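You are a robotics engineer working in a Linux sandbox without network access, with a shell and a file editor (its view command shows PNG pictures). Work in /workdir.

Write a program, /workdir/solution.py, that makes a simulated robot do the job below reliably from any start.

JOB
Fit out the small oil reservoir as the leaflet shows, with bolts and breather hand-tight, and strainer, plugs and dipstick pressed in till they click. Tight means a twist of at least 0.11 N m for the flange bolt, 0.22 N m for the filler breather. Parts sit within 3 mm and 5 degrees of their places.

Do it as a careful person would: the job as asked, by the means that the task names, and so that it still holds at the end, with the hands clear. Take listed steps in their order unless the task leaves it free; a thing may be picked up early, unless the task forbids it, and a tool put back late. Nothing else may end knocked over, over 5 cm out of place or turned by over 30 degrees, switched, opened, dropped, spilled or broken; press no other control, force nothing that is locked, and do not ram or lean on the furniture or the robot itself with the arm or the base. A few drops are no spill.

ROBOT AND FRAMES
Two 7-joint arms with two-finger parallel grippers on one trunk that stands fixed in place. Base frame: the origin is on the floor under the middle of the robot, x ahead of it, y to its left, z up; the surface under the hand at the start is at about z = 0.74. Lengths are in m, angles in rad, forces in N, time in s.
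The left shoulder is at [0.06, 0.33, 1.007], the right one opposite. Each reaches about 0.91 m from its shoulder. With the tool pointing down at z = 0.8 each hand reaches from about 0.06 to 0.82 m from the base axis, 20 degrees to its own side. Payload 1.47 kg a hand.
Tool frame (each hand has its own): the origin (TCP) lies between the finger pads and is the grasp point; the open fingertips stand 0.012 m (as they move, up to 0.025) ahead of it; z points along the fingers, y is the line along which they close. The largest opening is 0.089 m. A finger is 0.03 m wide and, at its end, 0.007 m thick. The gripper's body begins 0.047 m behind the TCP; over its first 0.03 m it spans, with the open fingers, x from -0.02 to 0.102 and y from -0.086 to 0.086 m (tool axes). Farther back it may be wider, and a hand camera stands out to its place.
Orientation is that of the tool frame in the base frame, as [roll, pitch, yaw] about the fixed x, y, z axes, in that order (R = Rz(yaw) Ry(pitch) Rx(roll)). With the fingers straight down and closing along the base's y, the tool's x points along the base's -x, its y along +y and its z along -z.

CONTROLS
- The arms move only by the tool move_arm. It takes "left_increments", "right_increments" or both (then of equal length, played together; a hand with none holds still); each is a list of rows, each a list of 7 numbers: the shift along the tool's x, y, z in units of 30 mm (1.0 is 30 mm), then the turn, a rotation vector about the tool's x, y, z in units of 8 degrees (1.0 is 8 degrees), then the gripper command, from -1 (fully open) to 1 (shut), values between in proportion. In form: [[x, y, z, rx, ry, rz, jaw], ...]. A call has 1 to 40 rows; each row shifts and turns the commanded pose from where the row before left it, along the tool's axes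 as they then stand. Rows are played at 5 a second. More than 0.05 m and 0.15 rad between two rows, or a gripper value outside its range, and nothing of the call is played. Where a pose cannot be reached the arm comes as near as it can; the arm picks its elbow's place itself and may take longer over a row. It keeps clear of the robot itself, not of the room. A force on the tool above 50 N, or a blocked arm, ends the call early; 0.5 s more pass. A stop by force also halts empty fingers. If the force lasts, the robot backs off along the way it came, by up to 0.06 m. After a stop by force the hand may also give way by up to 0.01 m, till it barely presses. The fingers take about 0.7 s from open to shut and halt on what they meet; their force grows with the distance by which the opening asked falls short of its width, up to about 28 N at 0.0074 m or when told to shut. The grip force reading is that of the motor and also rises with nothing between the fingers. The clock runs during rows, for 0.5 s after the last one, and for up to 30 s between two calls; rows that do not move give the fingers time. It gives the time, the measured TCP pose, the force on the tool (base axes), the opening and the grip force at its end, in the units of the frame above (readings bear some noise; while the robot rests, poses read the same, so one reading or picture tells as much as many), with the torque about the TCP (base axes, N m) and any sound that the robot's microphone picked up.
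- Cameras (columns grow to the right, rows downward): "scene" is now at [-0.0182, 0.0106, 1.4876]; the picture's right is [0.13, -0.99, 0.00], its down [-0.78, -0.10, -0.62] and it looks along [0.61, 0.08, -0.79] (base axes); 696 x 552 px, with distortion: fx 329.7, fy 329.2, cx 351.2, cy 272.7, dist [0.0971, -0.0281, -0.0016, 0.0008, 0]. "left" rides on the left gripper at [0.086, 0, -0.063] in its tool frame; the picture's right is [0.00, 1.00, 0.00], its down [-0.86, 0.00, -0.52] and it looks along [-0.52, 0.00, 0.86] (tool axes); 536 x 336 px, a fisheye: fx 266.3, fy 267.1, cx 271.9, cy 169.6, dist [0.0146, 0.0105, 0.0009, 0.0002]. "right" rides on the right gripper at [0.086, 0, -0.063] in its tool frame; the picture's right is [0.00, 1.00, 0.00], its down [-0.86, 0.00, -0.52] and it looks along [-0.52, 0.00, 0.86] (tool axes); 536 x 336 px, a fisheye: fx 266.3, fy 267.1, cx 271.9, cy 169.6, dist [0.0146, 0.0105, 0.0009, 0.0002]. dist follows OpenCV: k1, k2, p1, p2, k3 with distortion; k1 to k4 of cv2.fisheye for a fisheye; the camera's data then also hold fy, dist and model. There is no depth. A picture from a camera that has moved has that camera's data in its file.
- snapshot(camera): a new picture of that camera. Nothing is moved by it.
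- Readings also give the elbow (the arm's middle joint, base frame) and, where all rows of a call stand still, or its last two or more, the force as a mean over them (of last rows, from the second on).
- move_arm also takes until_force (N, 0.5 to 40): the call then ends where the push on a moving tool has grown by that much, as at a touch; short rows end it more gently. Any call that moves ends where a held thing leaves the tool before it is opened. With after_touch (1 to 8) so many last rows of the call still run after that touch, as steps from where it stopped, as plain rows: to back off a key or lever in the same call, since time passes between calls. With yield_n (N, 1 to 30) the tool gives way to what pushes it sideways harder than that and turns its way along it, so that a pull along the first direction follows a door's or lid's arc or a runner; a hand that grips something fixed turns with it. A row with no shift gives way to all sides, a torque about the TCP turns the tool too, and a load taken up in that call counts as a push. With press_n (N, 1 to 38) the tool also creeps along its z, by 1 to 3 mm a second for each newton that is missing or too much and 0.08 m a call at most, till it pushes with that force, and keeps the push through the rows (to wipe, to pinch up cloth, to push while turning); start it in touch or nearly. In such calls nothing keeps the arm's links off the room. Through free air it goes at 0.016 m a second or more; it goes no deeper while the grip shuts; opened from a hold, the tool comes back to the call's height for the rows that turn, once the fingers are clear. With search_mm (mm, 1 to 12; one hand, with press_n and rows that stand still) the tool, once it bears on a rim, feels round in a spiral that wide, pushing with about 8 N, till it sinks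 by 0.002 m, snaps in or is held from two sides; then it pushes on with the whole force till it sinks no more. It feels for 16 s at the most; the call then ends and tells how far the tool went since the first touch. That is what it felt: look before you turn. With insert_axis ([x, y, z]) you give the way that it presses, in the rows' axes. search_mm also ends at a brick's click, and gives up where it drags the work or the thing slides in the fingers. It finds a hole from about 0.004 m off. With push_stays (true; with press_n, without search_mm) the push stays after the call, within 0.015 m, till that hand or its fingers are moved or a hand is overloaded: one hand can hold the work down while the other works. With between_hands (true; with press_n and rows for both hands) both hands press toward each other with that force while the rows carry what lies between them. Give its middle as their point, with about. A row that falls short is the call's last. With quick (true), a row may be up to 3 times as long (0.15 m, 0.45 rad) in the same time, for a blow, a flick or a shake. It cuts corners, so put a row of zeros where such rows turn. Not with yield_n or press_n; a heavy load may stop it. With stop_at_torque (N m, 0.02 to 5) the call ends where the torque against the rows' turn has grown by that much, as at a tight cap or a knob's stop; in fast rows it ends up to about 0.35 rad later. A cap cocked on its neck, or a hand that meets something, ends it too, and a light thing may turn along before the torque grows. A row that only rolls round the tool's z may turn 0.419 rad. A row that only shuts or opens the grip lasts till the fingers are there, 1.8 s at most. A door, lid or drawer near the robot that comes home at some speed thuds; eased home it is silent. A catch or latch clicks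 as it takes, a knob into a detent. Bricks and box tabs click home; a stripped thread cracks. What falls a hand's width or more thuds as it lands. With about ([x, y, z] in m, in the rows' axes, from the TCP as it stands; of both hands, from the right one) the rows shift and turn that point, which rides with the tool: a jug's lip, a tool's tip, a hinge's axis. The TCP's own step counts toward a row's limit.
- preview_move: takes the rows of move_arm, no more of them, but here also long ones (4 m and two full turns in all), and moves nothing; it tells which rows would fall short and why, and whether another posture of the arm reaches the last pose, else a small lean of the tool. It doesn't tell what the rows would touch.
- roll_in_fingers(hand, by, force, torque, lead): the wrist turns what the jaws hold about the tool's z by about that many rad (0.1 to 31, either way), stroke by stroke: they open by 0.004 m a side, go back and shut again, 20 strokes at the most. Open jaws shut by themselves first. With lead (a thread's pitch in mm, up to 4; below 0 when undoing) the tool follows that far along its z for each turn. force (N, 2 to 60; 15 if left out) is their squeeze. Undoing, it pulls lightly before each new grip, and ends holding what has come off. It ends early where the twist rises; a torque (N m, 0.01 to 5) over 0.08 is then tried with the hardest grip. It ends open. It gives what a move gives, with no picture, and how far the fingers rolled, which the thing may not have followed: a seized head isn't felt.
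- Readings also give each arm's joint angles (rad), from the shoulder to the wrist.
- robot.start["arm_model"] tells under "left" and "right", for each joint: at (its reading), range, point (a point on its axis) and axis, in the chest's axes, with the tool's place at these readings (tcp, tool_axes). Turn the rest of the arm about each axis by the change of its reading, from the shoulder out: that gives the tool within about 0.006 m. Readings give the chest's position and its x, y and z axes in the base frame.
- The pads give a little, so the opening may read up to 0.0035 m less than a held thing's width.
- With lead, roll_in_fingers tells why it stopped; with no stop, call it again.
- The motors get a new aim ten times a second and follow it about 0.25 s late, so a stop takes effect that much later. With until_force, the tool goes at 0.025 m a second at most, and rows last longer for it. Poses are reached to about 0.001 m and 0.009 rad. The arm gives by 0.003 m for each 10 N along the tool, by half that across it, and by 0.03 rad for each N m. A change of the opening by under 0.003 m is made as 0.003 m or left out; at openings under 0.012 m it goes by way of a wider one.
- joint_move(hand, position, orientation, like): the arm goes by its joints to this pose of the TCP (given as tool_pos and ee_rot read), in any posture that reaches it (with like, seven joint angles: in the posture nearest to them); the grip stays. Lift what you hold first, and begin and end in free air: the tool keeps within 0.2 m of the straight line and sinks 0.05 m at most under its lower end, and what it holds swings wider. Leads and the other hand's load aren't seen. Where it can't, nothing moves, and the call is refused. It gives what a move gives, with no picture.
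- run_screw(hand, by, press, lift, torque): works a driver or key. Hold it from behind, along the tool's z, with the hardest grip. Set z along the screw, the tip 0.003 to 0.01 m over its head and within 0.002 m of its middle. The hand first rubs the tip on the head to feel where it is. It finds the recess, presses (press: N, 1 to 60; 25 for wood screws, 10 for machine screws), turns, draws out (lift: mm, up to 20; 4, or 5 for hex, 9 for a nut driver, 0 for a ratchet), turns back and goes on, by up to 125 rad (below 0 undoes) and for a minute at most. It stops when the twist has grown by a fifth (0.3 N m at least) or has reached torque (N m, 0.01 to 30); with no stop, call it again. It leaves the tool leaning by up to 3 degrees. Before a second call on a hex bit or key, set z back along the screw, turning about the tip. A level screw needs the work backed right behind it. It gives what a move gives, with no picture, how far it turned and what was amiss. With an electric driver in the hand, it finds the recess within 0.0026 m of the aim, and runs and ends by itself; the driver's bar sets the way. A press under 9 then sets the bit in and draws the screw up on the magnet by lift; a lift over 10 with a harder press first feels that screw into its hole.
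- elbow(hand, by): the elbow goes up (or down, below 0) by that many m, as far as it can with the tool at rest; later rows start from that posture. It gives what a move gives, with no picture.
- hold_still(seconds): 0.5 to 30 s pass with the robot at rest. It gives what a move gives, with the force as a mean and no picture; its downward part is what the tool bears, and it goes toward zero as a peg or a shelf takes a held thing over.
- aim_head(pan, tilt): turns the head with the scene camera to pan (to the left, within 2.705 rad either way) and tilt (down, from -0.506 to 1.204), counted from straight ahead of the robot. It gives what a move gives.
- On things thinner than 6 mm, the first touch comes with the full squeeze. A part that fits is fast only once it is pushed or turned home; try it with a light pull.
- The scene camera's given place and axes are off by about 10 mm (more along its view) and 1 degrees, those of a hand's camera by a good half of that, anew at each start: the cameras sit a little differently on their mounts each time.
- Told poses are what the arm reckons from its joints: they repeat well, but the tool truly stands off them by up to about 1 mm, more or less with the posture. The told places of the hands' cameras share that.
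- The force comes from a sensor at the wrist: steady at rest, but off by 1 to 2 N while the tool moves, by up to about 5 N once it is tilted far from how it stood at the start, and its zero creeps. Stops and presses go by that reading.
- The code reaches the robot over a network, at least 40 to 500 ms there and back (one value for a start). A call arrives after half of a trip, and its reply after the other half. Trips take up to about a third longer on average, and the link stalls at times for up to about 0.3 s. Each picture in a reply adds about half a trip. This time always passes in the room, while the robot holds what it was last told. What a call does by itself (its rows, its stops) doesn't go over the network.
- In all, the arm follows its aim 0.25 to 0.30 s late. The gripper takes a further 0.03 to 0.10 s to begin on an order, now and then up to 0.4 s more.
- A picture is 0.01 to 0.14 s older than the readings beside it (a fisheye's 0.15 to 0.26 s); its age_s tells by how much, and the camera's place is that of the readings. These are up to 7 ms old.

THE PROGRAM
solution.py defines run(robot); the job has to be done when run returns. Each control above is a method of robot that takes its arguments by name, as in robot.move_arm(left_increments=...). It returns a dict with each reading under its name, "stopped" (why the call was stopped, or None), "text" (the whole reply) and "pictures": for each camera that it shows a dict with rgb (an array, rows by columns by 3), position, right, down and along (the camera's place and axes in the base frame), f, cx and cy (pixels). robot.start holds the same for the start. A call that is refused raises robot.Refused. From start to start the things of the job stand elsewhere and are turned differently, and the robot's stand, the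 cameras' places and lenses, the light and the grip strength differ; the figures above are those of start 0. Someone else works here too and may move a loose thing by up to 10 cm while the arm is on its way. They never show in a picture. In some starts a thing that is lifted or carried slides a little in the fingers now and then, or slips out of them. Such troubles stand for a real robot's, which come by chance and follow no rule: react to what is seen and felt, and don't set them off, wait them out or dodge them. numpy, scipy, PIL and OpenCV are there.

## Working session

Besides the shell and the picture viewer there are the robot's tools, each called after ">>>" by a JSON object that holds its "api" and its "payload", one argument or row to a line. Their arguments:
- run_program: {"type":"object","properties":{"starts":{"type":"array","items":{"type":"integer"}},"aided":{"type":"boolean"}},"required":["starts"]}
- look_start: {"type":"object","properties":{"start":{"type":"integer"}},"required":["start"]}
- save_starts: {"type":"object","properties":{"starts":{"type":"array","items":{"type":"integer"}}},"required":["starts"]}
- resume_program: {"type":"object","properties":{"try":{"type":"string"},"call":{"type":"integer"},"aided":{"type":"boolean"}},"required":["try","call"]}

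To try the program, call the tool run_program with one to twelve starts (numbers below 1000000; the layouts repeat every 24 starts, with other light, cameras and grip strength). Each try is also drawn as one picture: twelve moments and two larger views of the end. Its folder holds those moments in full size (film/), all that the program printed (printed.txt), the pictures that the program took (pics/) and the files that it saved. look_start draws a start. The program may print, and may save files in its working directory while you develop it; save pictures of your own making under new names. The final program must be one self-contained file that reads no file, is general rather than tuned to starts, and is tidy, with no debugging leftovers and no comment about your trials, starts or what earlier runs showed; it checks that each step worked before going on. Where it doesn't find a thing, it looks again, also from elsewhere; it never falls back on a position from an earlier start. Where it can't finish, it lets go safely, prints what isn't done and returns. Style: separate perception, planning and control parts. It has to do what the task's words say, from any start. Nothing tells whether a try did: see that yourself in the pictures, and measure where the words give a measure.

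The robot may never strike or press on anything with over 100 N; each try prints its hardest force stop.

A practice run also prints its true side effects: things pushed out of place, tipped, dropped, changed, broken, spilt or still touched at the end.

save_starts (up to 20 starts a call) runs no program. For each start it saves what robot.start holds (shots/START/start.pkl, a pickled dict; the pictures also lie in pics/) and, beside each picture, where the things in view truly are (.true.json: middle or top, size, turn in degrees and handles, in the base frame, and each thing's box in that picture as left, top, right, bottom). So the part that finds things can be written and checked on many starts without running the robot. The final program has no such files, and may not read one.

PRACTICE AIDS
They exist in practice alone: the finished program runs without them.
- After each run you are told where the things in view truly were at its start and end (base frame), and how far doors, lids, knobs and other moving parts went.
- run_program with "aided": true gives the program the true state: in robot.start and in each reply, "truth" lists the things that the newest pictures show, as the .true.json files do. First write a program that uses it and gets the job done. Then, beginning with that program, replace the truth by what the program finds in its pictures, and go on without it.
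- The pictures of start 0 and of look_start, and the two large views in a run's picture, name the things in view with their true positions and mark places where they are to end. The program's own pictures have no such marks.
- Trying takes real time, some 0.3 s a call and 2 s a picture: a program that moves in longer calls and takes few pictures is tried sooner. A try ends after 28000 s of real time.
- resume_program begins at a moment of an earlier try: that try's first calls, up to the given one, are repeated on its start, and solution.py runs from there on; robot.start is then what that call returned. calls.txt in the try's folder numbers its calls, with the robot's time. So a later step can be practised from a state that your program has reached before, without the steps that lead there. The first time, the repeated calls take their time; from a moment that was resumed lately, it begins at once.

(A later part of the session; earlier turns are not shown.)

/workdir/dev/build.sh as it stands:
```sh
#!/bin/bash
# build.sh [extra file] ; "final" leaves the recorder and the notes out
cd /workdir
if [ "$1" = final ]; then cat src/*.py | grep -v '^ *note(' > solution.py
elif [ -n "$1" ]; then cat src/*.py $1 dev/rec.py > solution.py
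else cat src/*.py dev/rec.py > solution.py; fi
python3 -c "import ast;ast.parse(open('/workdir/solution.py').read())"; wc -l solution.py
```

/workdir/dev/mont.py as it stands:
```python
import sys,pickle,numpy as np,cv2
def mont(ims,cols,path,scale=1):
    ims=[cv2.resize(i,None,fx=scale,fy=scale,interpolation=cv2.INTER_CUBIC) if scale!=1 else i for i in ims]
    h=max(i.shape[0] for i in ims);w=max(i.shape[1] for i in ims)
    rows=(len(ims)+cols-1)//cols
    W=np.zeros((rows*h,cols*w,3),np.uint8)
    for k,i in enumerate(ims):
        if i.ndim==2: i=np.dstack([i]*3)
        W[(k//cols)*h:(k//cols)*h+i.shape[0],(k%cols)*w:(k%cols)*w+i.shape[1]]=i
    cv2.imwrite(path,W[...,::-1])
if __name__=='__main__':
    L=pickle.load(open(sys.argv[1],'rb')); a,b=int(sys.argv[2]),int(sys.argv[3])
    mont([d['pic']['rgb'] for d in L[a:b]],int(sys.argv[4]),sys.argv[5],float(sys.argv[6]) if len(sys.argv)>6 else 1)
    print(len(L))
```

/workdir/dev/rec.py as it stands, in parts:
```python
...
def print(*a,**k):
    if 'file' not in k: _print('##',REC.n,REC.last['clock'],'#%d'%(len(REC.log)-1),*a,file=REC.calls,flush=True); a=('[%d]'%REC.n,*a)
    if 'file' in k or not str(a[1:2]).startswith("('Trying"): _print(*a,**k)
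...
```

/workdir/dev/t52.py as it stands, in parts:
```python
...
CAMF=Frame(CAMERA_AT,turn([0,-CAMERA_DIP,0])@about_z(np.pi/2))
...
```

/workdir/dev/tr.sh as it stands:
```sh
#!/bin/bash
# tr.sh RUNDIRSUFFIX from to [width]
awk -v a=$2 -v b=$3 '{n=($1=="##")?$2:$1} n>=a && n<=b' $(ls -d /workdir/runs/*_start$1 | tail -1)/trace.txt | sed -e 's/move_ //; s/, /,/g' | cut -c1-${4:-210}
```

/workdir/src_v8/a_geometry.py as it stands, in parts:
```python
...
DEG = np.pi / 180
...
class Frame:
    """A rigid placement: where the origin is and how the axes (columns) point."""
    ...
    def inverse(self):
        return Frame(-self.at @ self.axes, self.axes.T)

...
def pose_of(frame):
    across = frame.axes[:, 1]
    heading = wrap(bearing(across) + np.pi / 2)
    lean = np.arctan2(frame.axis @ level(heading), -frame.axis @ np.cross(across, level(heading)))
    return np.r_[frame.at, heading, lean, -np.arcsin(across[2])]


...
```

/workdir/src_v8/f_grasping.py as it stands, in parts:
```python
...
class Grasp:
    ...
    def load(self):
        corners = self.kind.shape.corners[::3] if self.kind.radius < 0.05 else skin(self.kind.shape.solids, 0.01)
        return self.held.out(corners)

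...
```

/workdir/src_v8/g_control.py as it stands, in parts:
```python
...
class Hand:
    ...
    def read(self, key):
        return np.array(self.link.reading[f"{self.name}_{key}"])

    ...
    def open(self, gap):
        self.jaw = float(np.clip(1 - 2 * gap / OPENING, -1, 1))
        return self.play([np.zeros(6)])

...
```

```bash
cd /workdir && cat runs/035_start331/printed.txt; ls runs/035_start331/pics | head -90 | tr '\n' ' '; echo; sed -n 60,175p runs/035_start331/calls.txt | tr '\n' ';'; cat runs/035_start331/pics/$(ls runs/035_start331/pics | grep json | sed -n 20p); cat dev/j_see.py; cat dev/t52.py dev/lib.py
```

```text
Trying again: the strainer has shifted in the fingers.
All parts are fitted.
000_left.json 000_left.png 000_right.json 000_right.png 000_scene.json 000_scene.png 005_scene.json 005_scene.png 009_left.json 009_left.png 012_left.json 012_left.png 015_left.json 015_left.png 017_left.json 017_left.png 036_right.json 036_right.png 039_right.json 039_right.png 042_right.json 042_right.png 044_right.json 044_right.png 063_left.json 063_left.png 066_left.json 066_left.png 070_left.json 070_left.png 073_left.json 073_left.png 082_right.json 082_right.png 085_right.json 085_right.png 089_right.json 089_right.png 092_right.json 092_right.png 101_left.json 101_left.png 103_left.json 103_left.png 107_left.json 107_left.png 122_right.json 122_right.png 123_left.json 123_left.png 134_right.json 134_right.png 138_right.json 138_right.png 154_right.json 154_right.png 157_right.json 157_right.png 165_left.json 165_left.png 172_left.json 172_left.png 185_left.json 185_left.png 188_left.json 188_left.png 191_left.json 191_left.png 202_left.json 202_left.png 211_left.json 211_left.png 215_left.json 215_left.png 217_left.json 217_left.png 225_left.json 225_left.png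 236_left.json 236_left.png 248_left.json 248_left.png 255_right.json 255_right.png 257_right.json 257_right.png 261_right.json 261_right.png 269_right.json 269_right.png 
60 131.8 s move_arm;61 135.8 s move_arm;62 137.0 s move_arm;63 137.1 s snapshot;64 137.9 s move_arm;65 140.9 s move_arm;66 140.9 s snapshot;67 141.8 s move_arm;68 144.3 s move_arm;69 144.4 s snapshot;70 145.3 s move_arm;71 147.8 s move_arm;72 147.8 s snapshot;73 178.9 s move_arm;74 182.7 s move_arm;75 183.8 s joint_move;76 184.6 s move_arm;77 187.7 s move_arm;78 189.5 s move_arm;79 189.6 s snapshot;80 193.5 s move_arm;81 193.6 s snapshot;82 218.0 s move_arm;83 221.7 s move_arm;84 221.7 s snapshot;85 222.9 s move_arm;86 227.8 s move_arm;87 228.8 s move_arm;88 230.4 s move_arm;89 232.4 s move_arm;90 233.5 s move_arm;91 238.1 s move_arm;92 239.3 s move_arm;93 244.6 s move_arm;94 245.8 s move_arm;95 247.8 s move_arm;96 249.1 s move_arm;97 249.1 s snapshot;98 249.2 s snapshot;99 253.6 s move_arm;100 254.8 s move_arm;101 255.8 s move_arm;102 257.9 s move_arm;103 259.7 s move_arm;104 260.9 s move_arm;105 264.2 s move_arm;106 265.1 s joint_move;107 268.4 s move_arm;108 268.4 s snapshot;109 269.7 s move_arm;110 277.5 s move_arm;111 277.5 s snapshot;112 279.8 s move_arm;113 283.4 s move_arm;114 284.6 s move_arm;115 286.9 s move_arm;116 287.9 s move_arm;117 289.9 s move_arm;118 290.9 s move_arm;119 293.0 s move_arm;120 294.0 s move_arm;121 298.7 s move_arm;122 299.9 s joint_move;123 301.1 s move_arm;124 305.3 s move_arm;125 306.5 s move_arm;126 306.6 s snapshot;127 310.4 s move_arm;128 310.5 s snapshot;129 315.4 s move_arm;130 318.8 s move_arm;131 320.0 s joint_move;132 321.1 s move_arm;133 326.3 s move_arm;134 327.3 s move_arm;135 327.4 s snapshot;136 328.9 s move_arm;137 333.7 s move_arm;138 334.8 s move_arm;139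 336.8 s move_arm;140 337.9 s move_arm;141 341.3 s move_arm;142 341.4 s snapshot;143 342.7 s move_arm;144 350.9 s move_arm;145 353.1 s move_arm;146 355.4 s move_arm;147 357.6 s move_arm;148 359.8 s move_arm;149 360.9 s move_arm;150 362.9 s move_arm;151 364.1 s move_arm;152 366.8 s move_arm;153 368.1 s move_arm;154 368.1 s snapshot;155 372.0 s move_arm;156 372.1 s snapshot;157 376.8 s move_arm;158 383.1 s move_arm;159 383.1 s snapshot;160 384.6 s move_arm;161 389.6 s move_arm;162 390.6 s move_arm;163 391.7 s move_arm;164 392.9 s move_arm;165 394.9 s move_arm;166 396.0 s move_arm;167 399.8 s move_arm;168 401.7 s move_arm;169 401.7 s snapshot;170 403.3 s move_arm;171 405.8 s move_arm;172 406.9 s move_arm;173 408.9 s move_arm;174 410.1 s move_arm;175 411.2 s move_arm;{"position": [0.6565, -0.1621, 1.0614], "right": [-0.0733, -0.9973, -0.0006], "down": [-0.9972, 0.0733, 0.0179], "along": [-0.0178, 0.0019, -0.9999], "f": 266.3, "cx": 271.9, "cy": 169.6, "fy": 267.1, "dist": [0.0146, 0.0105, 0.0009, 0.0002], "model": "fisheye", "age_s": 0.189}

def run(robot):
    print({k:v for k,v in robot.start.items() if k.startswith(('right_','heard','stopped'))})
    r=robot.snapshot(camera='right'); print([t for t in r['truth'] if 'blue' in t['name']])
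# replay the survey of an unaided run from its pictures
exec(open('dev/lib.py').read())
cv2.setNumThreads(1)
CAMR=np.array([[0,1,0],[-0.86,0,-0.52],[-0.52,0,0.86]]).T
CAMF=Frame(CAMERA_AT,turn([0,-CAMERA_DIP,0])@about_z(np.pi/2))
def pics(run):
    out=[]
    for f in sorted(glob.glob(run+'/pics/*.png'),key=lambda f:int(f.split('/')[-1].split('_')[0])):
        d=json.load(open(f[:-3]+'json')); d['rgb']=cv2.imread(f)[...,::-1].copy(); n,h=f.split('/')[-1][:-4].split('_')
        v=View(d)
        if h!='scene': v=View(d,v.told@CAMF.inverse())
        v.n=int(n); v.h=h; out.append(v)
    return out
def bearings(run):
    V=[v for v in pics(run) if v.n]; rough=find_tank(V[0],.74)[0]; tanks={}
    for h in('left','right'):
        W=[v for v in V if v.h==h]; tank=rough; good=[]
        for k,v in enumerate(W):
            v.tank,s=tank_in_view(v,tank,.01 if good else .04)
            if s>.55:
                good.append(v); m,tank=calibrate(good,rough,1*MM)
                for w in W[k+1:]: w.mount(m)
            if len(good)==4: break
        for w in W: w.mount(m)
        bt=bench_tint(good,tank)
        for w in W: w.bench_tint=bt
        tanks[h]=tank; last=v.n
    return [v for v in V if v.n>last],tank
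if __name__=='__main__':
    V,tank=bearings(sys.argv[1]); sc=Scene(tank); sc.find(V[:8]); print(tank.at,[v.n for v in V[:8]])
    for t in sc.things: print(t.kind.name,t.known and (t.frame.at,round(t.frame.tilt/DEG)))
    for t in sc.all(BOLT): t.known=False
    chart=BenchMap(V[:8],sc.outline); screens=sc.solids()
    for s in chart.spot(BOLT,sc.z,screens,8):
        vs=best_views(BOLT,V[:8],s,screens,3); f=recognise(BOLT,vs,s,sc.z,screens); print(s.at,f.frame.at,round(f.frame.tilt/DEG),'%.2f %.2f'%(f.colour,f.edges),TANK.contains(tank.into(f.frame.out(BOLT.shape.corners))).mean())
    ims=[draw(v,[(TANK,tank)],scale=1.5) for v in V[4:8]]
    cv2.imwrite('tmp/a.png',np.vstack([np.hstack(ims[i:i+2]) for i in (0,2)])[...,::-1])
import sys,glob,pickle,time,json
sys.path.insert(0,'/workdir/dev')
from mont import mont
for _f in sorted(glob.glob('/workdir/src/*.py')): exec(compile(open(_f).read(),_f,'exec'))
np.set_printoptions(precision=4,suppress=True,linewidth=200)
def mkview(d,mount=np.zeros(6)):
    h=d['cam']
    if d['pic']['rgb'].ndim<3: d['pic']['rgb']=cv2.imdecode(d['pic']['rgb'],1)
    if h=='scene': return View(d['pic'])
    st=d['state']; v=View(d['pic'],Frame(np.array(st[h+'_tool_pos']),Rotation.from_euler('xyz',st[h+'_ee_rot']).as_matrix()),st[h+'_finger_gap'],mount); v.d=d; return v
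def draw(v,items,scale=3,box=None,centre=None):
    im=cv2.resize(v.rgb,None,fx=scale,fy=scale,interpolation=cv2.INTER_CUBIC); allp=[]
    for shape,frame in items:
        for u in trace(v,shape,frame).pixels: cv2.circle(im,tuple(np.round(((u+.5)*scale-.5)*16).astype(int)),12,(0,255,0),-1,cv2.LINE_AA,4)
    if box is not None:
        c=v.project(items[0][1].at if centre is None else centre)*scale; im=cv2.getRectSubPix(im,(int(box*scale),int(box*scale)),tuple(map(float,c)))
    return im
NAMES={'suction strainer':'strainer','cork gasket':'gasket','cover plate':'cover','flange bolt':'bolt','filler screen':'screen','filler breather':'breather','blue port plug':'blue plug','red port plug':'red plug','dipstick':'dipstick','dipstick stand':'stand','bolt holder':'holder','gasket rest':'rest','leaflet':'leaflet'}
def true_frame(t):
    n=NAMES[t['name']]; R=about_z((t['yaw']+(90 if n in('gasket','cover') else 0))*DEG)
    if t.get('tilt'): R=R@turn([0,t['tilt']*DEG,0])
    return Frame(np.array(t['centre'],float),R)
def load(run):
    L=pickle.load(open(run+'/log.pkl','rb'))
    V=[]
    for d in L:
        v=mkview(d,L[0][d['cam']][0] if d['cam']!='scene' else np.zeros(6)); v.d=d; v.tag=d['tag']; v.cam=d['cam']; V.append(v)
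    tanks={h:Frame(L[0][h][1],about_z(L[0][h][2])) for h in('left','right')}
    for h in tanks:
        bt=bench_tint([v for v in V if v.cam==h and v.tag=='tank'],tanks[h])
        for v in V:
            if v.cam==h: v.bench_tint=bt
    return V,tanks
def closes(run):
    V,tanks=load(run); G={}
    for v in V:
        if v.tag.startswith('close'): G.setdefault(v.tag,[]).append(v)
    for tag,vs in G.items():
        w=tag.split(); n=' '.join(w[1:-2]); c=np.array(list(map(float,w[-2:])))
        T=[t for t in vs[-1].d['truth'] if NAMES.get(t['name'])==n]
        if not T: continue
        t=min(T,key=lambda t:np.linalg.norm(t['centre'][:2]-c))
        if np.linalg.norm(t['centre'][:2]-c)<.01: yield n,t,vs,tanks[vs[0].cam]
RUNS=sorted(glob.glob('/workdir/runs/016_*'))
KINDS={'strainer':STRAINER,'gasket':GASKET,'cover':COVER,'bolt':BOLT,'screen':SCREEN,'breather':BREATHER,'blue plug':BLUE_PLUG,'red plug':RED_PLUG,'dipstick':DIPSTICK,'stand':STAND,'holder':HOLDER,'rest':REST,'leaflet':LEAFLET}
SHAPES={k:v.shape for k,v in KINDS.items()}
def layout(s):
    """a Scene filled from the truth of a saved start"""
    st=pickle.load(open(f'/workdir/shots/{s}/start.pkl','rb')); T={}
    for f in glob.glob(f'/workdir/shots/{s}/pics/*.true.json'):
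        for t in json.load(open(f))['things']: T[t['name'],tuple(t['centre'])]=t
    for r in RUNS:
        if int(r.split('start')[1])%24==s:
            L=pickle.load(open(r+'/log.pkl','rb')); T={}
            for d in L[:14]:
                for t in d['truth']: T[t['name'],tuple(np.round(t['centre'],2)) if 'bolt' in t['name'] else 0]=t
    T=list(T.values()); rough=find_tank(View(st['pictures']['scene']),.74)[0].at
    h=[np.array(t['centre'])+[.12,.295,.125] for t in T if t['name']=='bolt holder'][0]
    at=h if np.linalg.norm(h-rough)<.03 else np.r_[np.round((rough[0]-.02)/.05)*.05+.02,np.round((rough[1]+.01)/.05)*.05-.01,.876]
    sc=Scene(Frame(at))
    for t in T:
        k=KINDS[NAMES[t['name']]]; free=[x for x in sc.all(k) if not x.known]
        if free: sc.record(free[0],true_frame(t))
    return st,sc
def load2(run):
    L=pickle.load(open(run+'/log.pkl','rb')); V=[]
    for i,d in enumerate(L):
        v=mkview(d,d.get('mount',np.zeros(6))); v.d=d; v.tag=d['tag']; v.cam=d['cam']; v.bench_tint=d.get('bench_tint',(0,0)); v.i=i; V.append(v)
    return V
KN={**KINDS,'dipstick stand':STAND}
def scene_at(v):
    sc=Scene(Frame(v.d['tank'][0],about_z(v.d['tank'][1]))); used=[]
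    seats=[s for st in LEAFLET_STEPS for s in st]
    for n,at,ax,known in v.d['things']:
        t=[x for x in sc.all(KN[n]) if x.frame is None][0]; t.frame=Frame(at,ax); t.known=known
        for s in seats:
            if known and s.kind is t.kind and np.linalg.norm(sc.tank.out(s.home)-at)<.006: t.seat=s; t.done=True
    if 'rest' in v.d and v.d['rest']: sc.rest=[(REST.shape,Frame(*v.d['rest']))]
    return sc
def truth_near(v,name,at):
    T=[t for t in v.d['truth'] if NAMES.get(t['name'])==name]
    return min(T,key=lambda t:np.linalg.norm(t['centre']-at)) if T else None
def note(*a,**k): pass
```

```bash
cd /workdir && dev/tr.sh 331 66 135 200
```

```text
66 139.8 r 9  [0.612,-0.158,0.9616] [3.136,-0.523,-0.061] F [-0.2,0.0,0.2] T [0.01,0.0,0.0] g 0.0888 q [-0.2,0.1,0.5,2.1,-0.6,0.5,0.8]  
67 snapshot right #16 
68 170.9 r 2  [0.6118,-0.1582,0.965] [3.136,-0.523,-0.059] F [0.0,-0.2,0.3] T [0.03,0.04,0.01] g 0.0888 q [-0.2,0.1,0.5,2.1,-0.5,0.5,0.8]  
69 174.7 r 16  [0.258,-0.5492,1.0983] [-3.138,0.004,-0.845] F [0.1,0.1,0.3] T [0.0,0.02,0.0] g 0.0888 q [-0.6,-0.6,-0.2,2.2,-0.1,1.6,0.1]  
70 175.8 joint r 0  [0.2604,-0.5503,1.0995] [-3.14,0.003,-0.834] F [0.1,-0.1,0.2] T [0.02,0.01,0.01] g 0.0888 q [-0.8,-0.6,-0.0,2.2,-0.0,1.5,0.0]  
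71 176.6 l 1  [0.26,0.5503,1.0997] [3.14,0.0,0.835] F [0.1,-0.1,-0.1] T [0.02,0.02,0.0] g 0.0888 q [-0.8,-0.6,-0.0,2.2,-0.0,1.5,0.0]  
72 179.7 l 12  [0.3097,0.3286,0.8428] [3.141,-0.002,-0.005] F [0.4,0.1,0.5] T [-0.02,0.06,0.0] g 0.0888 q [-0.3,-0.6,0.3,3.0,0.3,0.8,-0.2]  
73 181.5 l 6 {'until_force': 6} [0.3087,0.3288,0.834] [-3.142,-0.001,-0.004] F [0.0,0.5,0.1] T [-0.08,0.0,0.01] g 0.0888 q [-0.3,-0.6,0.3,3.0,0.3,0.8,-0.2]  
74 snapshot left #17 
75 185.5 l 16  [0.3122,0.3311,0.834] [3.135,0.004,-1.758] F [0.0,0.2,-0.3] T [-0.04,0.0,0.01] g 0.0888 q [0.0,-0.6,-0.0,3.0,-0.0,0.7,-1.7]  
76 snapshot left #18 
## 76 185.5 #18 measured strainer 0.884 0.423
## 76 185.5 #18 plan strainer left -15.0 0.565 True True 0.301 err [0.5,-0.0,-0.4] tilt 90/90
77 212.3 l 1  [0.3122,0.3312,0.834] [3.135,0.004,-1.756] F [0.1,0.3,-0.5] T [-0.05,0.01,0.0] g 0.0888 q [0.0,-0.6,-0.0,3.0,-0.0,0.7,-1.7]  
78 216.0 l 15  [0.3186,0.328,0.8227] [3.14,0.258,-0.224] F [0.0,-0.3,0.0] T [0.05,0.0,-0.01] g 0.0888 q [-0.3,-0.3,0.3,2.7,0.0,0.9,-0.2]  
79 snapshot left #19 
80 217.4 l 1  [0.3185,0.328,0.8227] [3.14,0.258,-0.224] F [-0.1,-0.2,-0.1] T [0.05,-0.01,-0.01] g 0.0616 q [-0.3,-0.3,0.3,2.7,0.0,0.9,-0.2]  
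81 222.2 l 21 {'until_force': 4} [0.3179,0.3279,0.7726] [3.14,0.258,-0.224] F [0.1,-0.2,0.1] T [0.04,0.01,0.0] g 0.0616 q [-0.3,-0.1,0.3,2.8,-0.0,0.7,-0.2]  
82 223.8 l 1  [0.318,0.3279,0.7717] [3.14,0.26,-0.231] F [-0.1,0.0,0.2] T [0.0,-0.03,0.01] g 0.0397 q [-0.3,-0.1,0.3,2.8,-0.0,0.7,-0.2]  PART strainer [0.312,0.33,0.761] [-3.4,-0.7,12.0] tilt 90
83 snapshot left #20 gripped
## 83 223.8 #20 gripped [-2.3,-0.0,12.9] -105.17
84 226.0 l 7  [0.318,0.3278,0.8119] [3.14,0.26,-0.231] F [0.2,0.1,-1.8] T [0.0,0.05,0.01] g 0.0397 q [-0.3,-0.2,0.3,2.8,0.0,0.9,-0.2]  PART strainer [0.313,0.33,0.801] [-2.4,-1.0,11.9] tilt 90
85 227.0 l 2  [0.3184,0.3276,0.8152] [3.138,0.26,-0.231] F [-0.2,0.1,-1.4] T [0.0,-0.03,0.0] g 0.0397 q [-0.3,-0.2,0.4,2.7,0.1,0.9,-0.2]  PART strainer [0.313,0.329,0.804] [-2.5,-0.2,12.3] tilt 90
86 228.9 l 20  [0.3475,0.3138,0.8491] [-3.137,0.546,0.413] F [0.3,-0.6,-0.6] T [0.08,0.08,-0.05] g 0.0 q [-0.4,0.0,0.3,2.4,0.2,1.3,0.2] {'stopped': 'stopped in row 8 (left hand): the held thing left t
## 86 228.9 #20 Trying again: the strainer has slipped out of the fingers.
87 230.0 l 1  [0.3473,0.3133,0.8492] [-3.136,0.546,0.415] F [0.2,0.0,-0.2] T [0.0,0.06,0.0] g 0.0109 q [-0.4,0.0,0.3,2.4,0.2,1.3,0.2]  PART strainer [0.28,0.286,0.761] [-16.2,-1.5,113.1] tilt 90
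88 232.0 l 7  [0.3475,0.3134,0.8993] [-3.136,0.545,0.416] F [0.2,0.3,-0.5] T [-0.05,0.07,0.01] g 0.0109 q [-0.4,-0.1,0.3,2.3,0.2,1.4,0.2]  PART strainer [0.28,0.286,0.761] [9.4,-1.3,156.0] tilt 90
89 233.0 l 2  [0.3476,0.3134,0.9203] [-3.136,0.545,0.416] F [0.3,0.1,-0.3] T [-0.01,0.06,0.0] g 0.0109 q [-0.4,-0.1,0.3,2.3,0.2,1.5,0.2]  PART strainer [0.28,0.286,0.761] [20.2,-1.3,174.0] tilt 90
90 235.9 l 11  [0.2609,0.5512,1.0998] [-3.142,0.002,0.838] F [0.1,0.4,0.4] T [-0.05,0.01,0.02] g 0.0109 q [-0.7,-0.6,-0.1,2.2,-0.1,1.5,0.1]  PART strainer [0.28,0.286,0.761] [-183.7,191.5,339.2] tilt 
91 236.8 joint l 0  [0.2603,0.5502,1.0998] [-3.142,0.002,0.838] F [-0.2,0.3,0.0] T [-0.04,-0.03,0.01] g 0.0109 q [-0.8,-0.6,-0.0,2.2,-0.0,1.5,0.0]  PART strainer [0.28,0.286,0.761] [-182.5,191.2,339.2
92 238.3 l 1  [0.2602,0.5503,1.0997] [3.14,0.002,0.838] F [0.1,0.3,0.0] T [-0.04,0.01,0.01] g 0.0888 q [-0.8,-0.6,-0.0,2.2,-0.0,1.5,0.0]  
93 241.1 l 11  [0.3592,0.3085,0.969] [-3.135,-0.262,-0.068] F [0.1,0.5,0.5] T [-0.07,0.02,0.01] g 0.0888 q [-0.3,-0.9,0.3,2.8,0.3,1.0,-0.2]  
94 242.4 l 3 {'until_force': 6} [0.3589,0.3089,0.9642] [3.138,-0.262,-0.075] F [0.2,0.2,0.3] T [-0.02,0.02,0.01] g 0.0888 q [-0.3,-0.9,0.3,2.8,0.3,1.0,-0.3]  
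95 snapshot left #21 
96 247.6 l 22  [0.2792,0.2672,0.9537] [-3.141,-0.004,-2.513] F [0.3,0.2,0.1] T [-0.03,0.04,0.01] g 0.0888 q [0.4,-0.9,-0.1,2.8,-0.1,1.3,-2.1]  
97 snapshot left #22 
98 255.6 l 36  [0.3069,0.377,0.952] [3.14,-0.002,2.026] F [-0.1,-0.1,-0.5] T [0.01,-0.02,0.01] g 0.0888 q [-1.0,-1.0,0.6,2.7,0.5,1.4,1.3]  
99 snapshot left #23 
100 266.0 l 1  [0.307,0.3769,0.9521] [3.14,-0.002,2.028] F [0.2,0.0,-0.2] T [0.01,0.04,0.01] g 0.0888 q [-1.0,-1.0,0.6,2.7,0.5,1.4,1.3]  
101 268.3 l 8  [0.2791,0.2637,0.8388] [3.14,-0.262,1.543] F [-0.2,0.2,0.1] T [-0.04,-0.03,0.0] g 0.0888 q [-0.5,-1.1,1.2,2.9,0.8,1.1,1.4]  
102 270.2 l 6 {'until_force': 6} [0.2796,0.2625,0.831] [3.14,-0.262,1.545] F [-0.1,-0.2,0.3] T [0.03,-0.02,0.0] g 0.0888 q [-0.5,-1.1,1.2,2.9,0.8,1.1,1.4]  
103 snapshot left #24 
104 275.9 l 23  [0.279,0.2877,0.8331] [3.138,0.0,-0.904] F [0.2,-0.1,0.1] T [0.02,0.03,0.02] g 0.0888 q [-0.1,-0.7,0.3,3.0,0.3,0.8,-0.9]  
105 snapshot left #25 
## 105 275.9 #25 measured strainer 0.878 0.438
## 105 275.9 #25 plan strainer left -15.0 0.661 True True 0.301 err [-0.1,-0.5,-0.5] tilt 90/90
106 301.8 l 1  [0.279,0.2877,0.833] [3.138,0.0,-0.904] F [0.1,0.0,0.1] T [0.01,0.01,0.02] g 0.0888 q [-0.1,-0.7,0.3,3.0,0.3,0.8,-0.9]  
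107 304.6 l 11  [0.2862,0.2859,0.8227] [-3.14,0.263,0.053] F [0.0,0.0,-0.1] T [0.01,-0.01,0.01] g 0.0888 q [-0.4,-0.4,0.6,2.8,0.3,1.0,-0.1]  
108 snapshot left #26 
109 306.2 l 1  [0.2862,0.2858,0.8227] [-3.14,0.263,0.053] F [-0.1,0.1,0.0] T [-0.01,-0.02,0.01] g 0.0621 q [-0.4,-0.4,0.6,2.8,0.3,1.0,-0.1]  
110 311.1 l 21 {'until_force': 4} [0.2852,0.2854,0.7722] [-3.14,0.263,0.053] F [-0.2,0.1,-0.1] T [0.0,-0.04,0.01] g 0.0616 q [-0.4,-0.2,0.6,2.9,0.3,0.7,-0.0]  
111 312.8 l 1  [0.2853,0.2854,0.7722] [-3.14,0.263,0.053] F [-0.2,0.1,-0.2] T [-0.03,-0.04,0.02] g 0.0392 q [-0.4,-0.2,0.6,2.9,0.3,0.7,-0.0]  PART strainer [0.28,0.286,0.761] [-2.2,-0.9,12.2] tilt 90
112 snapshot left #27 gripped
## 112 312.8 #27 gripped [-2.2,-0.0,12.4] -104.99
113 315.0 l 7  [0.2851,0.2857,0.8119] [-3.14,0.263,0.053] F [0.2,0.2,-1.6] T [-0.02,0.05,0.01] g 0.0392 q [-0.4,-0.4,0.6,2.8,0.3,0.9,-0.0]  PART strainer [0.28,0.286,0.801] [-2.1,-0.6,11.8] tilt 90
114 316.0 l 2  [0.2849,0.2855,0.8156] [-3.14,0.263,0.053] F [-0.2,-0.1,-1.7] T [0.01,-0.02,0.01] g 0.0392 q [-0.4,-0.4,0.6,2.8,0.3,0.9,-0.0]  PART strainer [0.28,0.286,0.804] [-1.7,-0.7,12.5] tilt 90
115 320.3 l 18  [0.4,0.2905,0.9093] [-3.14,1.044,1.574] F [0.1,-0.7,-1.3] T [0.06,0.0,0.01] g 0.0392 q [-0.7,-0.0,0.3,2.5,0.9,1.4,0.6]  PART strainer [0.4,0.279,0.905] [-2.1,-0.0,12.1] tilt 45
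116 321.5 r 1  [0.2602,-0.5502,1.0999] [-3.14,0.003,-0.834] F [-0.1,-0.7,0.0] T [0.11,0.0,0.01] g 0.0419 q [-0.8,-0.6,-0.0,2.2,-0.0,1.5,0.0]  PART strainer [0.4,0.279,0.905] [-519.6,-660.4,197.5] tilt
117 326.7 r 23  [0.4005,0.1009,0.962] [3.136,-0.787,1.574] F [-0.4,-0.7,-0.3] T [0.1,-0.04,-0.02] g 0.0419 q [0.6,0.0,0.2,2.2,1.1,0.6,-1.7]  PART strainer [0.4,0.28,0.905] [86.1,-0.9,167.1] tilt 45
118 328.0 r 3 {'until_force': 6} [0.4001,0.1003,0.9588] [-3.135,-0.787,1.564] F [-0.2,-0.5,-0.4] T [0.09,-0.01,0.0] g 0.0419 q [0.6,0.0,0.2,2.2,1.1,0.6,-1.7]  PART strainer [0.4,0.279,0.905] [88.1,-0.
119 330.0 l 7  [0.3999,0.2124,0.8637] [3.133,1.047,1.56] F [0.7,-0.1,-0.8] T [0.06,0.04,-0.06] g 0.0392 q [-0.6,0.0,0.4,2.6,1.1,1.2,0.6]  PART strainer [0.4,0.201,0.859] [-1.6,0.1,12.2] tilt 45
120 331.2 r 3  [0.3998,0.1365,0.9229] [3.138,-0.785,1.576] F [0.1,-0.4,-0.2] T [0.06,0.01,0.03] g 0.0419 q [0.6,0.2,0.3,2.2,1.2,0.5,-1.8]  PART strainer [0.4,0.201,0.859] [0.5,0.2,90.8] tilt 45
121 snapshot right #28 
122 snapshot left #29 
## 122 331.2 #29 offered [0.13,0.41,0.5] 0.529 err [0.0,-0.0,0.9] tilt 45/45
123 335.7 r 17 {'until_force': 4} [0.3998,0.1656,0.896] [3.138,-0.785,1.574] F [-0.1,-0.5,-0.2] T [0.08,0.0,0.01] g 0.0419 q [0.6,0.3,0.3,2.1,1.3,0.4,-1.8]  PART strainer [0.4,0.201,0.859] [-1.1,0.1,5
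124 337.3 r 1  [0.3999,0.1655,0.896] [3.138,-0.785,1.574] F [0.2,-0.6,-0.3] T [0.09,-0.02,-0.01] g 0.0248 q [0.6,0.3,0.3,2.1,1.3,0.4,-1.8]  PART strainer [0.4,0.201,0.859] [-1.0,0.0,51.3] tilt 45
125 338.3 l 1  [0.3999,0.2125,0.8638] [3.131,1.047,1.56] F [0.8,-0.4,0.3] T [0.07,0.05,-0.08] g 0.0592 q [-0.6,0.0,0.4,2.6,1.1,1.2,0.6]  PART strainer [0.4,0.201,0.859] [-1.6,0.1,12.4] tilt 45
126 340.4 r 7  [0.4004,0.1018,0.9601] [-3.135,-0.783,1.566] F [-0.2,-0.9,-1.4] T [0.06,-0.01,-0.01] g 0.0248 q [0.5,0.0,0.2,2.2,1.1,0.6,-1.7]  PART strainer [0.4,0.137,0.923] [-1.2,-0.2,51.1] tilt 45
127 342.2 l 6  [0.3998,0.29,0.9086] [-3.14,1.054,1.574] F [0.3,-0.5,0.2] T [0.06,-0.01,0.0] g 0.0592 q [-0.7,-0.0,0.3,2.5,0.9,1.4,0.6]  PART strainer [0.4,0.138,0.923] [-87.6,-0.1,125.0] tilt 45
128 343.4 l 3  [0.4005,0.2902,0.955] [-3.14,1.054,1.574] F [0.8,-0.7,-0.1] T [0.04,0.04,-0.08] g 0.0592 q [-0.7,-0.1,0.2,2.4,0.9,1.5,0.7]  PART strainer [0.4,0.138,0.923] [-47.4,-0.8,148.1] tilt 45
129 346.7 l 13  [0.2601,0.5501,1.1019] [-3.136,-0.004,0.836] F [-0.2,-0.3,0.0] T [0.05,-0.04,0.02] g 0.0592 q [-0.9,-0.6,0.0,2.2,0.0,1.5,-0.0]  PART strainer [0.4,0.138,0.923] [-212.7,381.1,175.9] til
130 347.6 joint l 0  [0.2603,0.5501,1.1001] [3.141,0.003,0.836] F [0.2,-0.3,0.5] T [0.05,0.03,0.01] g 0.0592 q [-0.9,-0.6,0.0,2.2,0.0,1.6,-0.0]  PART strainer [0.4,0.137,0.923] [-212.3,380.5,178.0] ti
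131 348.6 r 2  [0.3999,0.1016,0.9716] [-3.135,-0.783,1.566] F [-0.3,-0.7,-1.6] T [0.06,-0.03,-0.02] g 0.0248 q [0.5,0.0,0.2,2.2,1.1,0.6,-1.6]  PART strainer [0.4,0.137,0.935] [-0.7,0.3,50.9] tilt 45
132 351.8 r 13  [0.4706,-0.0102,0.9917] [-3.14,-0.004,0.785] F [0.0,-0.5,-1.2] T [0.07,0.0,0.01] g 0.0248 q [0.4,0.2,0.2,1.8,-0.0,1.2,-0.1]  PART strainer [0.47,-0.011,0.941] [-1.2,0.2,50.7] tilt 0
133 snapshot right #30 
## 133 351.8 #30 in hand strainer [-0.06,-0.05,-0.7] [0.0,-0.1,-3.2] 0.478 err [0.3,-0.3,0.9] tilt 0/0
## 133 351.8 #30 seat [-0.05,0.06,0.0] -0.004 -0.006
134 353.2 r 2  [0.4706,-0.0092,0.9842] [3.138,0.002,0.785] F [0.2,-0.7,-1.1] T [0.12,0.04,0.01] g 0.0248 q [0.5,0.2,0.2,1.8,-0.0,1.2,-0.1]  PART strainer [0.47,-0.01,0.933] [-0.9,-0.0,51.2] tilt 0
135 361.3 r 38 {'until_force': 3} [0.4702,-0.0096,0.8846] [-3.14,-0.003,0.786] F [0.3,-0.6,0.4] T [0.12,0.04,0.01] g 0.0248 q [0.5,0.3,0.2,2.0,-0.1,0.9,-0.1] {'stopped': 'stopped in row 38 (right hand
## 135 361.3 #30 touch [-0.1,0.2,2.9]
```

```bash
cd /workdir && cat > dev/j_state.py <<'E'

def run(robot):
    print({k:v for k,v in robot.start.items() if k not in ('pictures','truth','text','arm_model') and not k.startswith(('chest','head'))})
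    print([(t['name'],t['centre'],t.get('tilt')) for t in robot.start.get('truth') or [] if 'strainer' in t['name'] or ('flange bolt' in t['name'] and t['centre'][2]<.8)])
E
dev/build.sh dev/j_state.py; python3 - <<'E'
import cv2,numpy as np
r='/workdir/runs/035_start331/pics/'
ims=[cv2.resize(cv2.imread(r+n+'.png'),None,fx=1.5,fy=1.5,interpolation=cv2.INTER_CUBIC) for n in('134_right','138_right','154_right','157_right')]
cv2.imwrite('/workdir/tmp/a.png',np.vstack([np.hstack(ims[:2]),np.hstack(ims[2:])]))
E
```

```text
2492 solution.py
```

View /workdir/tmp/a.png

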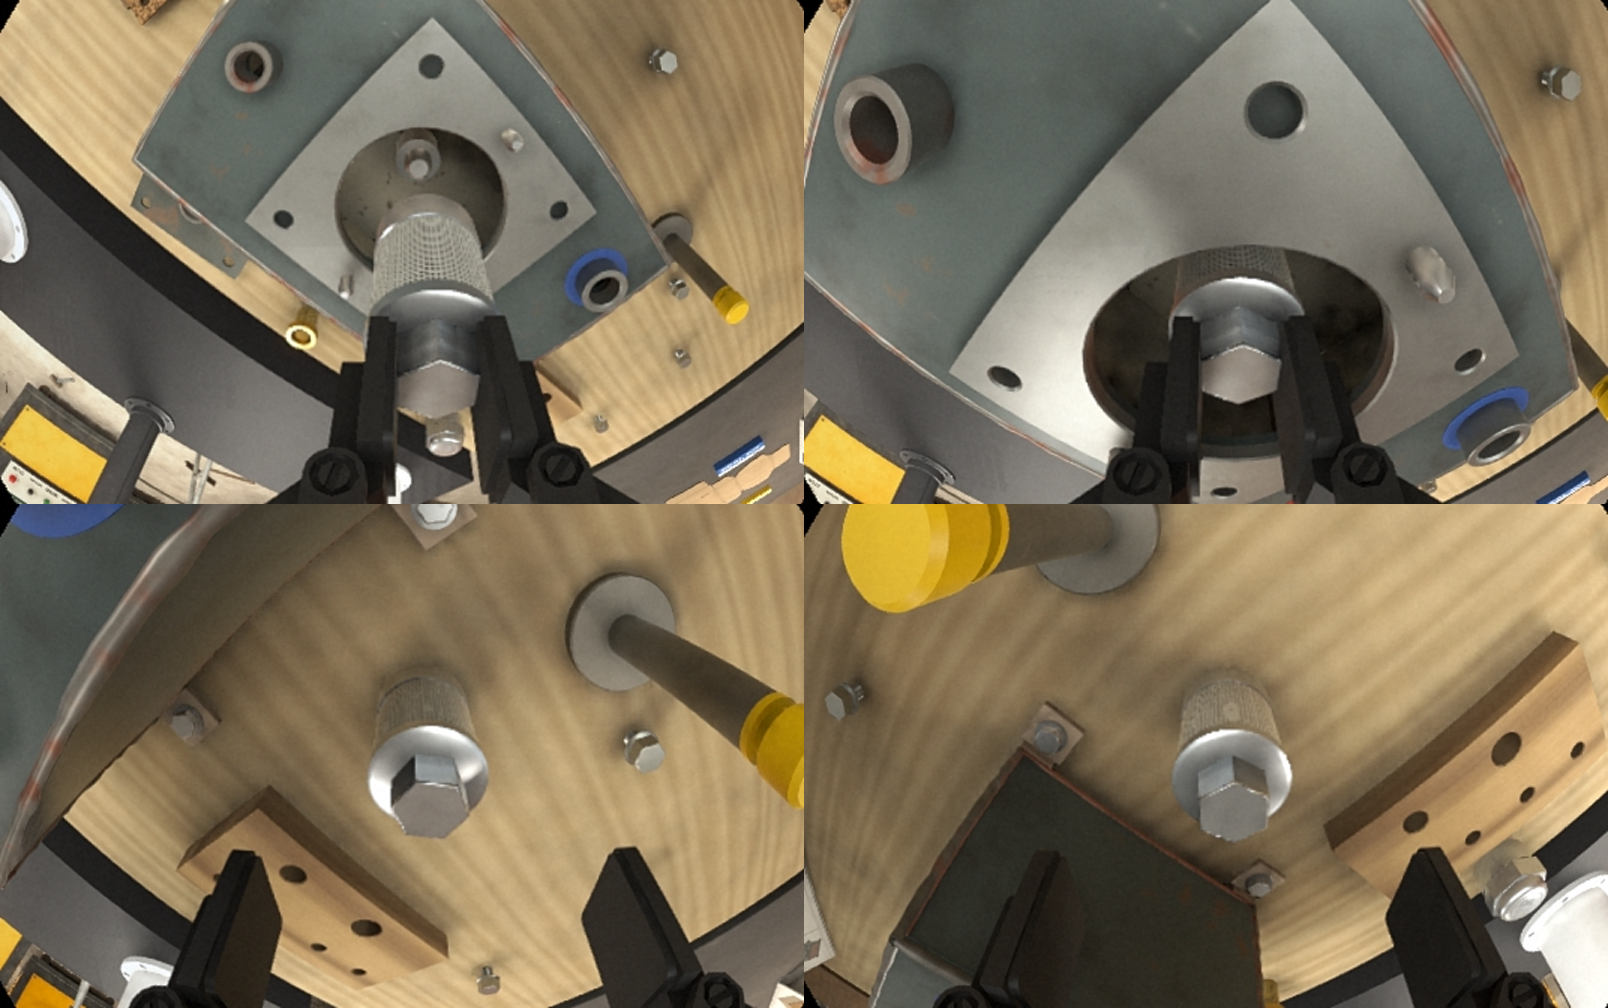

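>>> {"api": "resume_program", "payload": {
  "try": "035_start331",
  "call": 110,
  "aided": true
}}

```text
start 331: the program ran to its end; ended at 277 s after 0 calls; force stops 0; side effects: ot strainer is still touched; picture: runs/037_start331/film.png
truly, at the start (base frame, m): cork gasket middle [0.478, 0.266, 0.755], turned -105.0 degrees; cover plate middle [0.307, 0.093, 0.753], turned 5.0 degrees; filler screen middle [0.269, -0.058, 0.758], turned -125.0 degrees; suction strainer middle [0.312, 0.329, 0.761], turned 167.0 degrees; flange bolt middle [0.668, -0.089, 0.752], turned 64.0 degrees; flange bolt middle [0.539, -0.435, 0.752], turned 75.0 degrees; flange bolt middle [0.393, -0.465, 0.752], turned -136.0 degrees; flange bolt middle [0.575, -0.311, 0.752], turned 162.0 degrees; filler breather middle [0.248, -0.29, 0.763], turned -137.0 degrees; red port plug middle [0.35, -0.018, 0.752], turned 108.0 degrees; blue port plug middle [0.341, -0.08, 0.752], turned -64.0 degrees; dipstick middle [0.592, -0.252, 0.808], turned -87.0 degrees; bolt holder middle [0.35, -0.305, 0.751], turned -90.0 degrees; dipstick stand middle [0.592, -0.252, 0.79], turned -87.0 degrees; gasket rest middle [0.478, 0.266, 0.747], turned -105.0 degrees
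truly, at the end (base frame, m): cork gasket middle [0.478, 0.266, 0.755], turned -105.0 degrees; cover plate middle [0.307, 0.093, 0.753], turned 5.0 degrees; filler screen middle [0.269, -0.058, 0.758], turned -125.0 degrees; suction strainer middle [0.47, -0.01, 0.833], turned 45.0 degrees; flange bolt middle [0.668, -0.089, 0.752], turned 64.0 degrees; flange bolt middle [0.539, -0.435, 0.752], turned 75.0 degrees; flange bolt middle [0.393, -0.465, 0.752], turned -136.0 degrees; flange bolt middle [0.575, -0.311, 0.752], turned 162.0 degrees; filler breather middle [0.248, -0.29, 0.763], turned -137.0 degrees; red port plug middle [0.35, -0.018, 0.752], turned 108.0 degrees; blue port plug middle [0.341, -0.08, 0.752], turned -64.0 degrees; dipstick middle [0.592, -0.252, 0.808], turned -87.0 degrees; dipstick stand middle [0.592, -0.252, 0.79], turned -87.0 degrees; gasket rest middle [0.478, 0.266, 0.747], turned -105.0 degrees; bolt holder middle [0.35, -0.305, 0.751], turned -90.0 degrees; leaflet middle [0.788, 0.259, 0.873], turned -79.0 degrees
[0] {'stopped': "stopped in row 36 (right hand): the force on the tool changed by as much as was asked; the commanded pose now lies on the row's line, as far along as the tool got", 'clock': 277.5, 'left_tool_pos': [0.2605, 0.5497, 1.0997], 'left_ee_rot': [-3.141, -0.005, 0.836], 'left_wrist_force': [0.0, -0.1, 0.0], 'left_torque': [0.02, -0.02, 0.0], 'left_finger_gap': 0.0595, 'left_finger_force': 0.1, 'left_joint angles': [-0.801, -0.609, -0.021, 2.204, -0.012, 1.539, 0.019], 'left_elbow': [-0.0279, 0.241, 1.277], 'right_tool_pos': [0.47, -0.0098, 0.8896], 'right_ee_rot': [3.142, 0.005, 0.785], 'right_wrist_force': [0.3, -0.4, 0.0], 'right_torque': [0.11, 0.01, 0.01], 'right_finger_gap': 0.0221, 'right_finger_force':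 28.2, 'right_joint angles': [0.456, 0.258, 0.222, 1.955, -0.07, 0.942, -0.072], 'right_elbow': [0.166, -0.265, 1.2769], "right joints allow a turn about the tool's z of": [3.142, -3.491], 'stopped in row 36 (right hand)': "the force on the tool changed by as much as was asked; the commanded pose now lies on the row's line, as far along as the tool got"}
[0] [('suction strainer', [0.47, -0.01, 0.833], 0), ('flange bolt', [0.668, -0.089, 0.752], 0), ('flange bolt', [0.539, -0.435, 0.752], 0), ('flange bolt', [0.393, -0.465, 0.752], 0), ('flange bolt', [0.575, -0.311, 0.752], 0)]
[0] cpu 0 pictures 0
```

>>> {"api": "resume_program", "payload": {
  "try": "035_start331",
  "call": 112,
  "aided": true
}}

```text
start 331: the program ran to its end; ended at 280 s after 0 calls; force stops 0; side effects: ot strainer is still touched; picture: runs/038_start331/film.png
truly, at the start (base frame, m): cork gasket middle [0.478, 0.266, 0.755], turned -105.0 degrees; cover plate middle [0.307, 0.093, 0.753], turned 5.0 degrees; filler screen middle [0.269, -0.058, 0.758], turned -125.0 degrees; suction strainer middle [0.312, 0.329, 0.761], turned 167.0 degrees; flange bolt middle [0.668, -0.089, 0.752], turned 64.0 degrees; flange bolt middle [0.539, -0.435, 0.752], turned 75.0 degrees; flange bolt middle [0.393, -0.465, 0.752], turned -136.0 degrees; flange bolt middle [0.575, -0.311, 0.752], turned 162.0 degrees; filler breather middle [0.248, -0.29, 0.763], turned -137.0 degrees; red port plug middle [0.35, -0.018, 0.752], turned 108.0 degrees; blue port plug middle [0.341, -0.08, 0.752], turned -64.0 degrees; dipstick middle [0.592, -0.252, 0.808], turned -87.0 degrees; bolt holder middle [0.35, -0.305, 0.751], turned -90.0 degrees; dipstick stand middle [0.592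, -0.252, 0.79], turned -87.0 degrees; gasket rest middle [0.478, 0.266, 0.747], turned -105.0 degrees
truly, at the end (base frame, m): cork gasket middle [0.478, 0.266, 0.755], turned -105.0 degrees; cover plate middle [0.307, 0.093, 0.753], turned 5.0 degrees; filler screen middle [0.269, -0.058, 0.758], turned -125.0 degrees; suction strainer middle [0.47, -0.01, 0.93], turned 45.0 degrees; flange bolt middle [0.668, -0.089, 0.752], turned 64.0 degrees; flange bolt middle [0.539, -0.435, 0.752], turned 75.0 degrees; flange bolt middle [0.393, -0.465, 0.752], turned -136.0 degrees; flange bolt middle [0.575, -0.311, 0.752], turned 162.0 degrees; filler breather middle [0.248, -0.29, 0.763], turned -137.0 degrees; red port plug middle [0.35, -0.018, 0.752], turned 108.0 degrees; blue port plug middle [0.341, -0.08, 0.752], turned -64.0 degrees; dipstick middle [0.592, -0.252, 0.808], turned -87.0 degrees; dipstick stand middle [0.592, -0.252, 0.79], turned -87.0 degrees; gasket rest middle [0.478, 0.266, 0.747], turned -105.0 degrees; bolt holder middle [0.35, -0.305, 0.751], turned -90.0 degrees; leaflet middle [0.788, 0.259, 0.873], turned -79.0 degrees
[0] {'stopped': None, 'clock': 280.2, 'left_tool_pos': [0.2605, 0.5497, 1.0997], 'left_ee_rot': [-3.141, -0.005, 0.836], 'left_wrist_force': [0.0, 0.0, 0.0], 'left_torque': [0.02, 0.0, 0.0], 'left_finger_gap': 0.0595, 'left_finger_force': 0.1, 'left_joint angles': [-0.801, -0.609, -0.021, 2.204, -0.012, 1.539, 0.019], 'left_elbow': [-0.0279, 0.241, 1.277], 'right_tool_pos': [0.4703, -0.0095, 0.9814], 'right_ee_rot': [3.142, 0.005, 0.785], 'right_wrist_force': [0.0, -0.4, -1.3], 'right_torque': [0.08, 0.0, 0.0], 'right_finger_gap': 0.0221, 'right_finger_force': 28.2, 'right_joint angles': [0.449, 0.169, 0.232, 1.798,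 -0.042, 1.185, -0.091], 'right_elbow': [0.144, -0.276, 1.2869], "right joints allow a turn about the tool's z of": [3.142, -2.967]}
[0] [('suction strainer', [0.47, -0.01, 0.931], 0), ('flange bolt', [0.668, -0.089, 0.752], 0), ('flange bolt', [0.539, -0.435, 0.752], 0), ('flange bolt', [0.393, -0.465, 0.752], 0), ('flange bolt', [0.575, -0.311, 0.752], 0)]
[0] cpu 0 pictures 0
```

```bash
cd /workdir && cat > dev/t60.py <<'E'
# list the snapshots of an unaided run with the tool's pose
exec(open('dev/t52.py').read().split("if __name__")[0])
run=sys.argv[1]; a,b=int(sys.argv[2]),int(sys.argv[3])
calls=[l.split() for l in open(run+'/calls.txt')]; snaps=[c for c in calls if c[3]=='snapshot']
fs=sorted((f for f in glob.glob(run+'/pics/*.json') if not f.split('/')[-1].startswith('000') and 'true' not in f),key=lambda f:int(f.split('/')[-1].split('_')[0]))
print(len(snaps),len(fs))
for c,f in zip(snaps,fs):
    if not a<=int(c[0])<=b: continue
    d=json.load(open(f)); told=Frame(np.array(d['position']),np.array([d['right'],d['down'],d['along']]).T); p=pose_of(told@CAMF.inverse())
    print(c[0],c[1],f.split('/')[-1][:-5],np.round(p[:3],3).tolist(),np.round(p[3:]/DEG).astype(int).tolist())
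E
OMP_NUM_THREADS=1 python3 dev/t60.py runs/035_start330 180 2200 | awk '{print}' | sed 's/, /,/g; s/_right/r/; s/_left/l/' | awk '{split($4,a,","); z=a[3]+0; if (NR==1 || z<0.9) print}' | tr '\n' ';'
```

```text
503 503;195 496.6 233r [0.357,-0.473,0.832] [-46,0,0];197 500.6 235r [0.362,-0.473,0.832] [-146,0,0];200 511.4 238r [0.358,-0.476,0.83] [-55,0,0];251 623.1 293r [0.667,-0.152,0.831] [-4,0,0];253 627.1 295r [0.671,-0.149,0.831] [-104,0,0];256 636.8 298r [0.67,-0.151,0.831] [1,0,0];314 762.8 360r [0.752,-0.066,0.812] [1,15,0];316 768.0 362r [0.725,-0.055,0.829] [141,-15,0];319 778.4 365r [0.734,-0.067,0.832] [13,10,0];390 953.2 440r [0.408,-0.207,0.851] [-73,-15,0];393 958.8 443r [0.317,-0.14,0.805] [-13,30,0];649 1525.5 708r [0.597,-0.156,0.879] [2,0,0];652 1530.5 711r [0.485,-0.197,0.861] [82,30,0];671 1592.3 731r [0.318,-0.142,0.805] [-13,30,0];675 1626.6 735r [0.396,-0.176,0.827] [-79,-20,0];791 1856.2 853r [0.311,-0.142,0.806] [-12,30,0];798 1878.0 861r [0.391,-0.175,0.825] [82,37,0];818 1928.6 881r [0.593,-0.165,0.878] [1,0,0];821 1933.7 884r [0.48,-0.204,0.861] [81,30,0];936 2179.3 1002r [0.33,-0.145,0.83] [167,0,0];1068 2467.8 1136r [0.315,-0.142,0.805] [-12,30,0];1075 2501.2 1143l [0.382,-0.169,0.831] [-111,-20,3];1175 2730.9 1245r [0.316,-0.143,0.804] [-13,30,0];1182 2773.5 1252r [0.39,-0.175,0.828] [-96,-20,0];1266 2941.7 1337r [0.596,-0.165,0.879] [1,0,0];1269 2946.8 1340r [0.483,-0.204,0.861] [81,30,0];1496 3423.6 1570l [0.393,0.178,0.808] [-90,30,0];1500 3431.7 1574l [0.332,0.126,0.831] [-170,0,0];1507 3470.5 1581l [0.386,0.149,0.82] [109,-24,0];1559 3577.3 1634r [0.596,-0.163,0.879] [1,0,0];1562 3582.4 1637r [0.483,-0.202,0.862] [81,30,0];1579 3637.2 1654r [0.318,-0.141,0.805] [-13,30,0];1586 3680.1 1662r [0.391,-0.173,0.827] [-96,-20,0];1756 4047.9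 1833r [0.329,-0.143,0.83] [168,0,0];1776 4104.6 1854r [0.599,-0.16,0.853] [-1,-15,0];1778 4108.3 1856r [0.55,-0.181,0.862] [-81,0,0];1909 4400.7 1988r [0.329,-0.144,0.83] [167,0,0];2162 4947.6 2243r [0.501,-0.265,0.896] [-79,-15,0];
```

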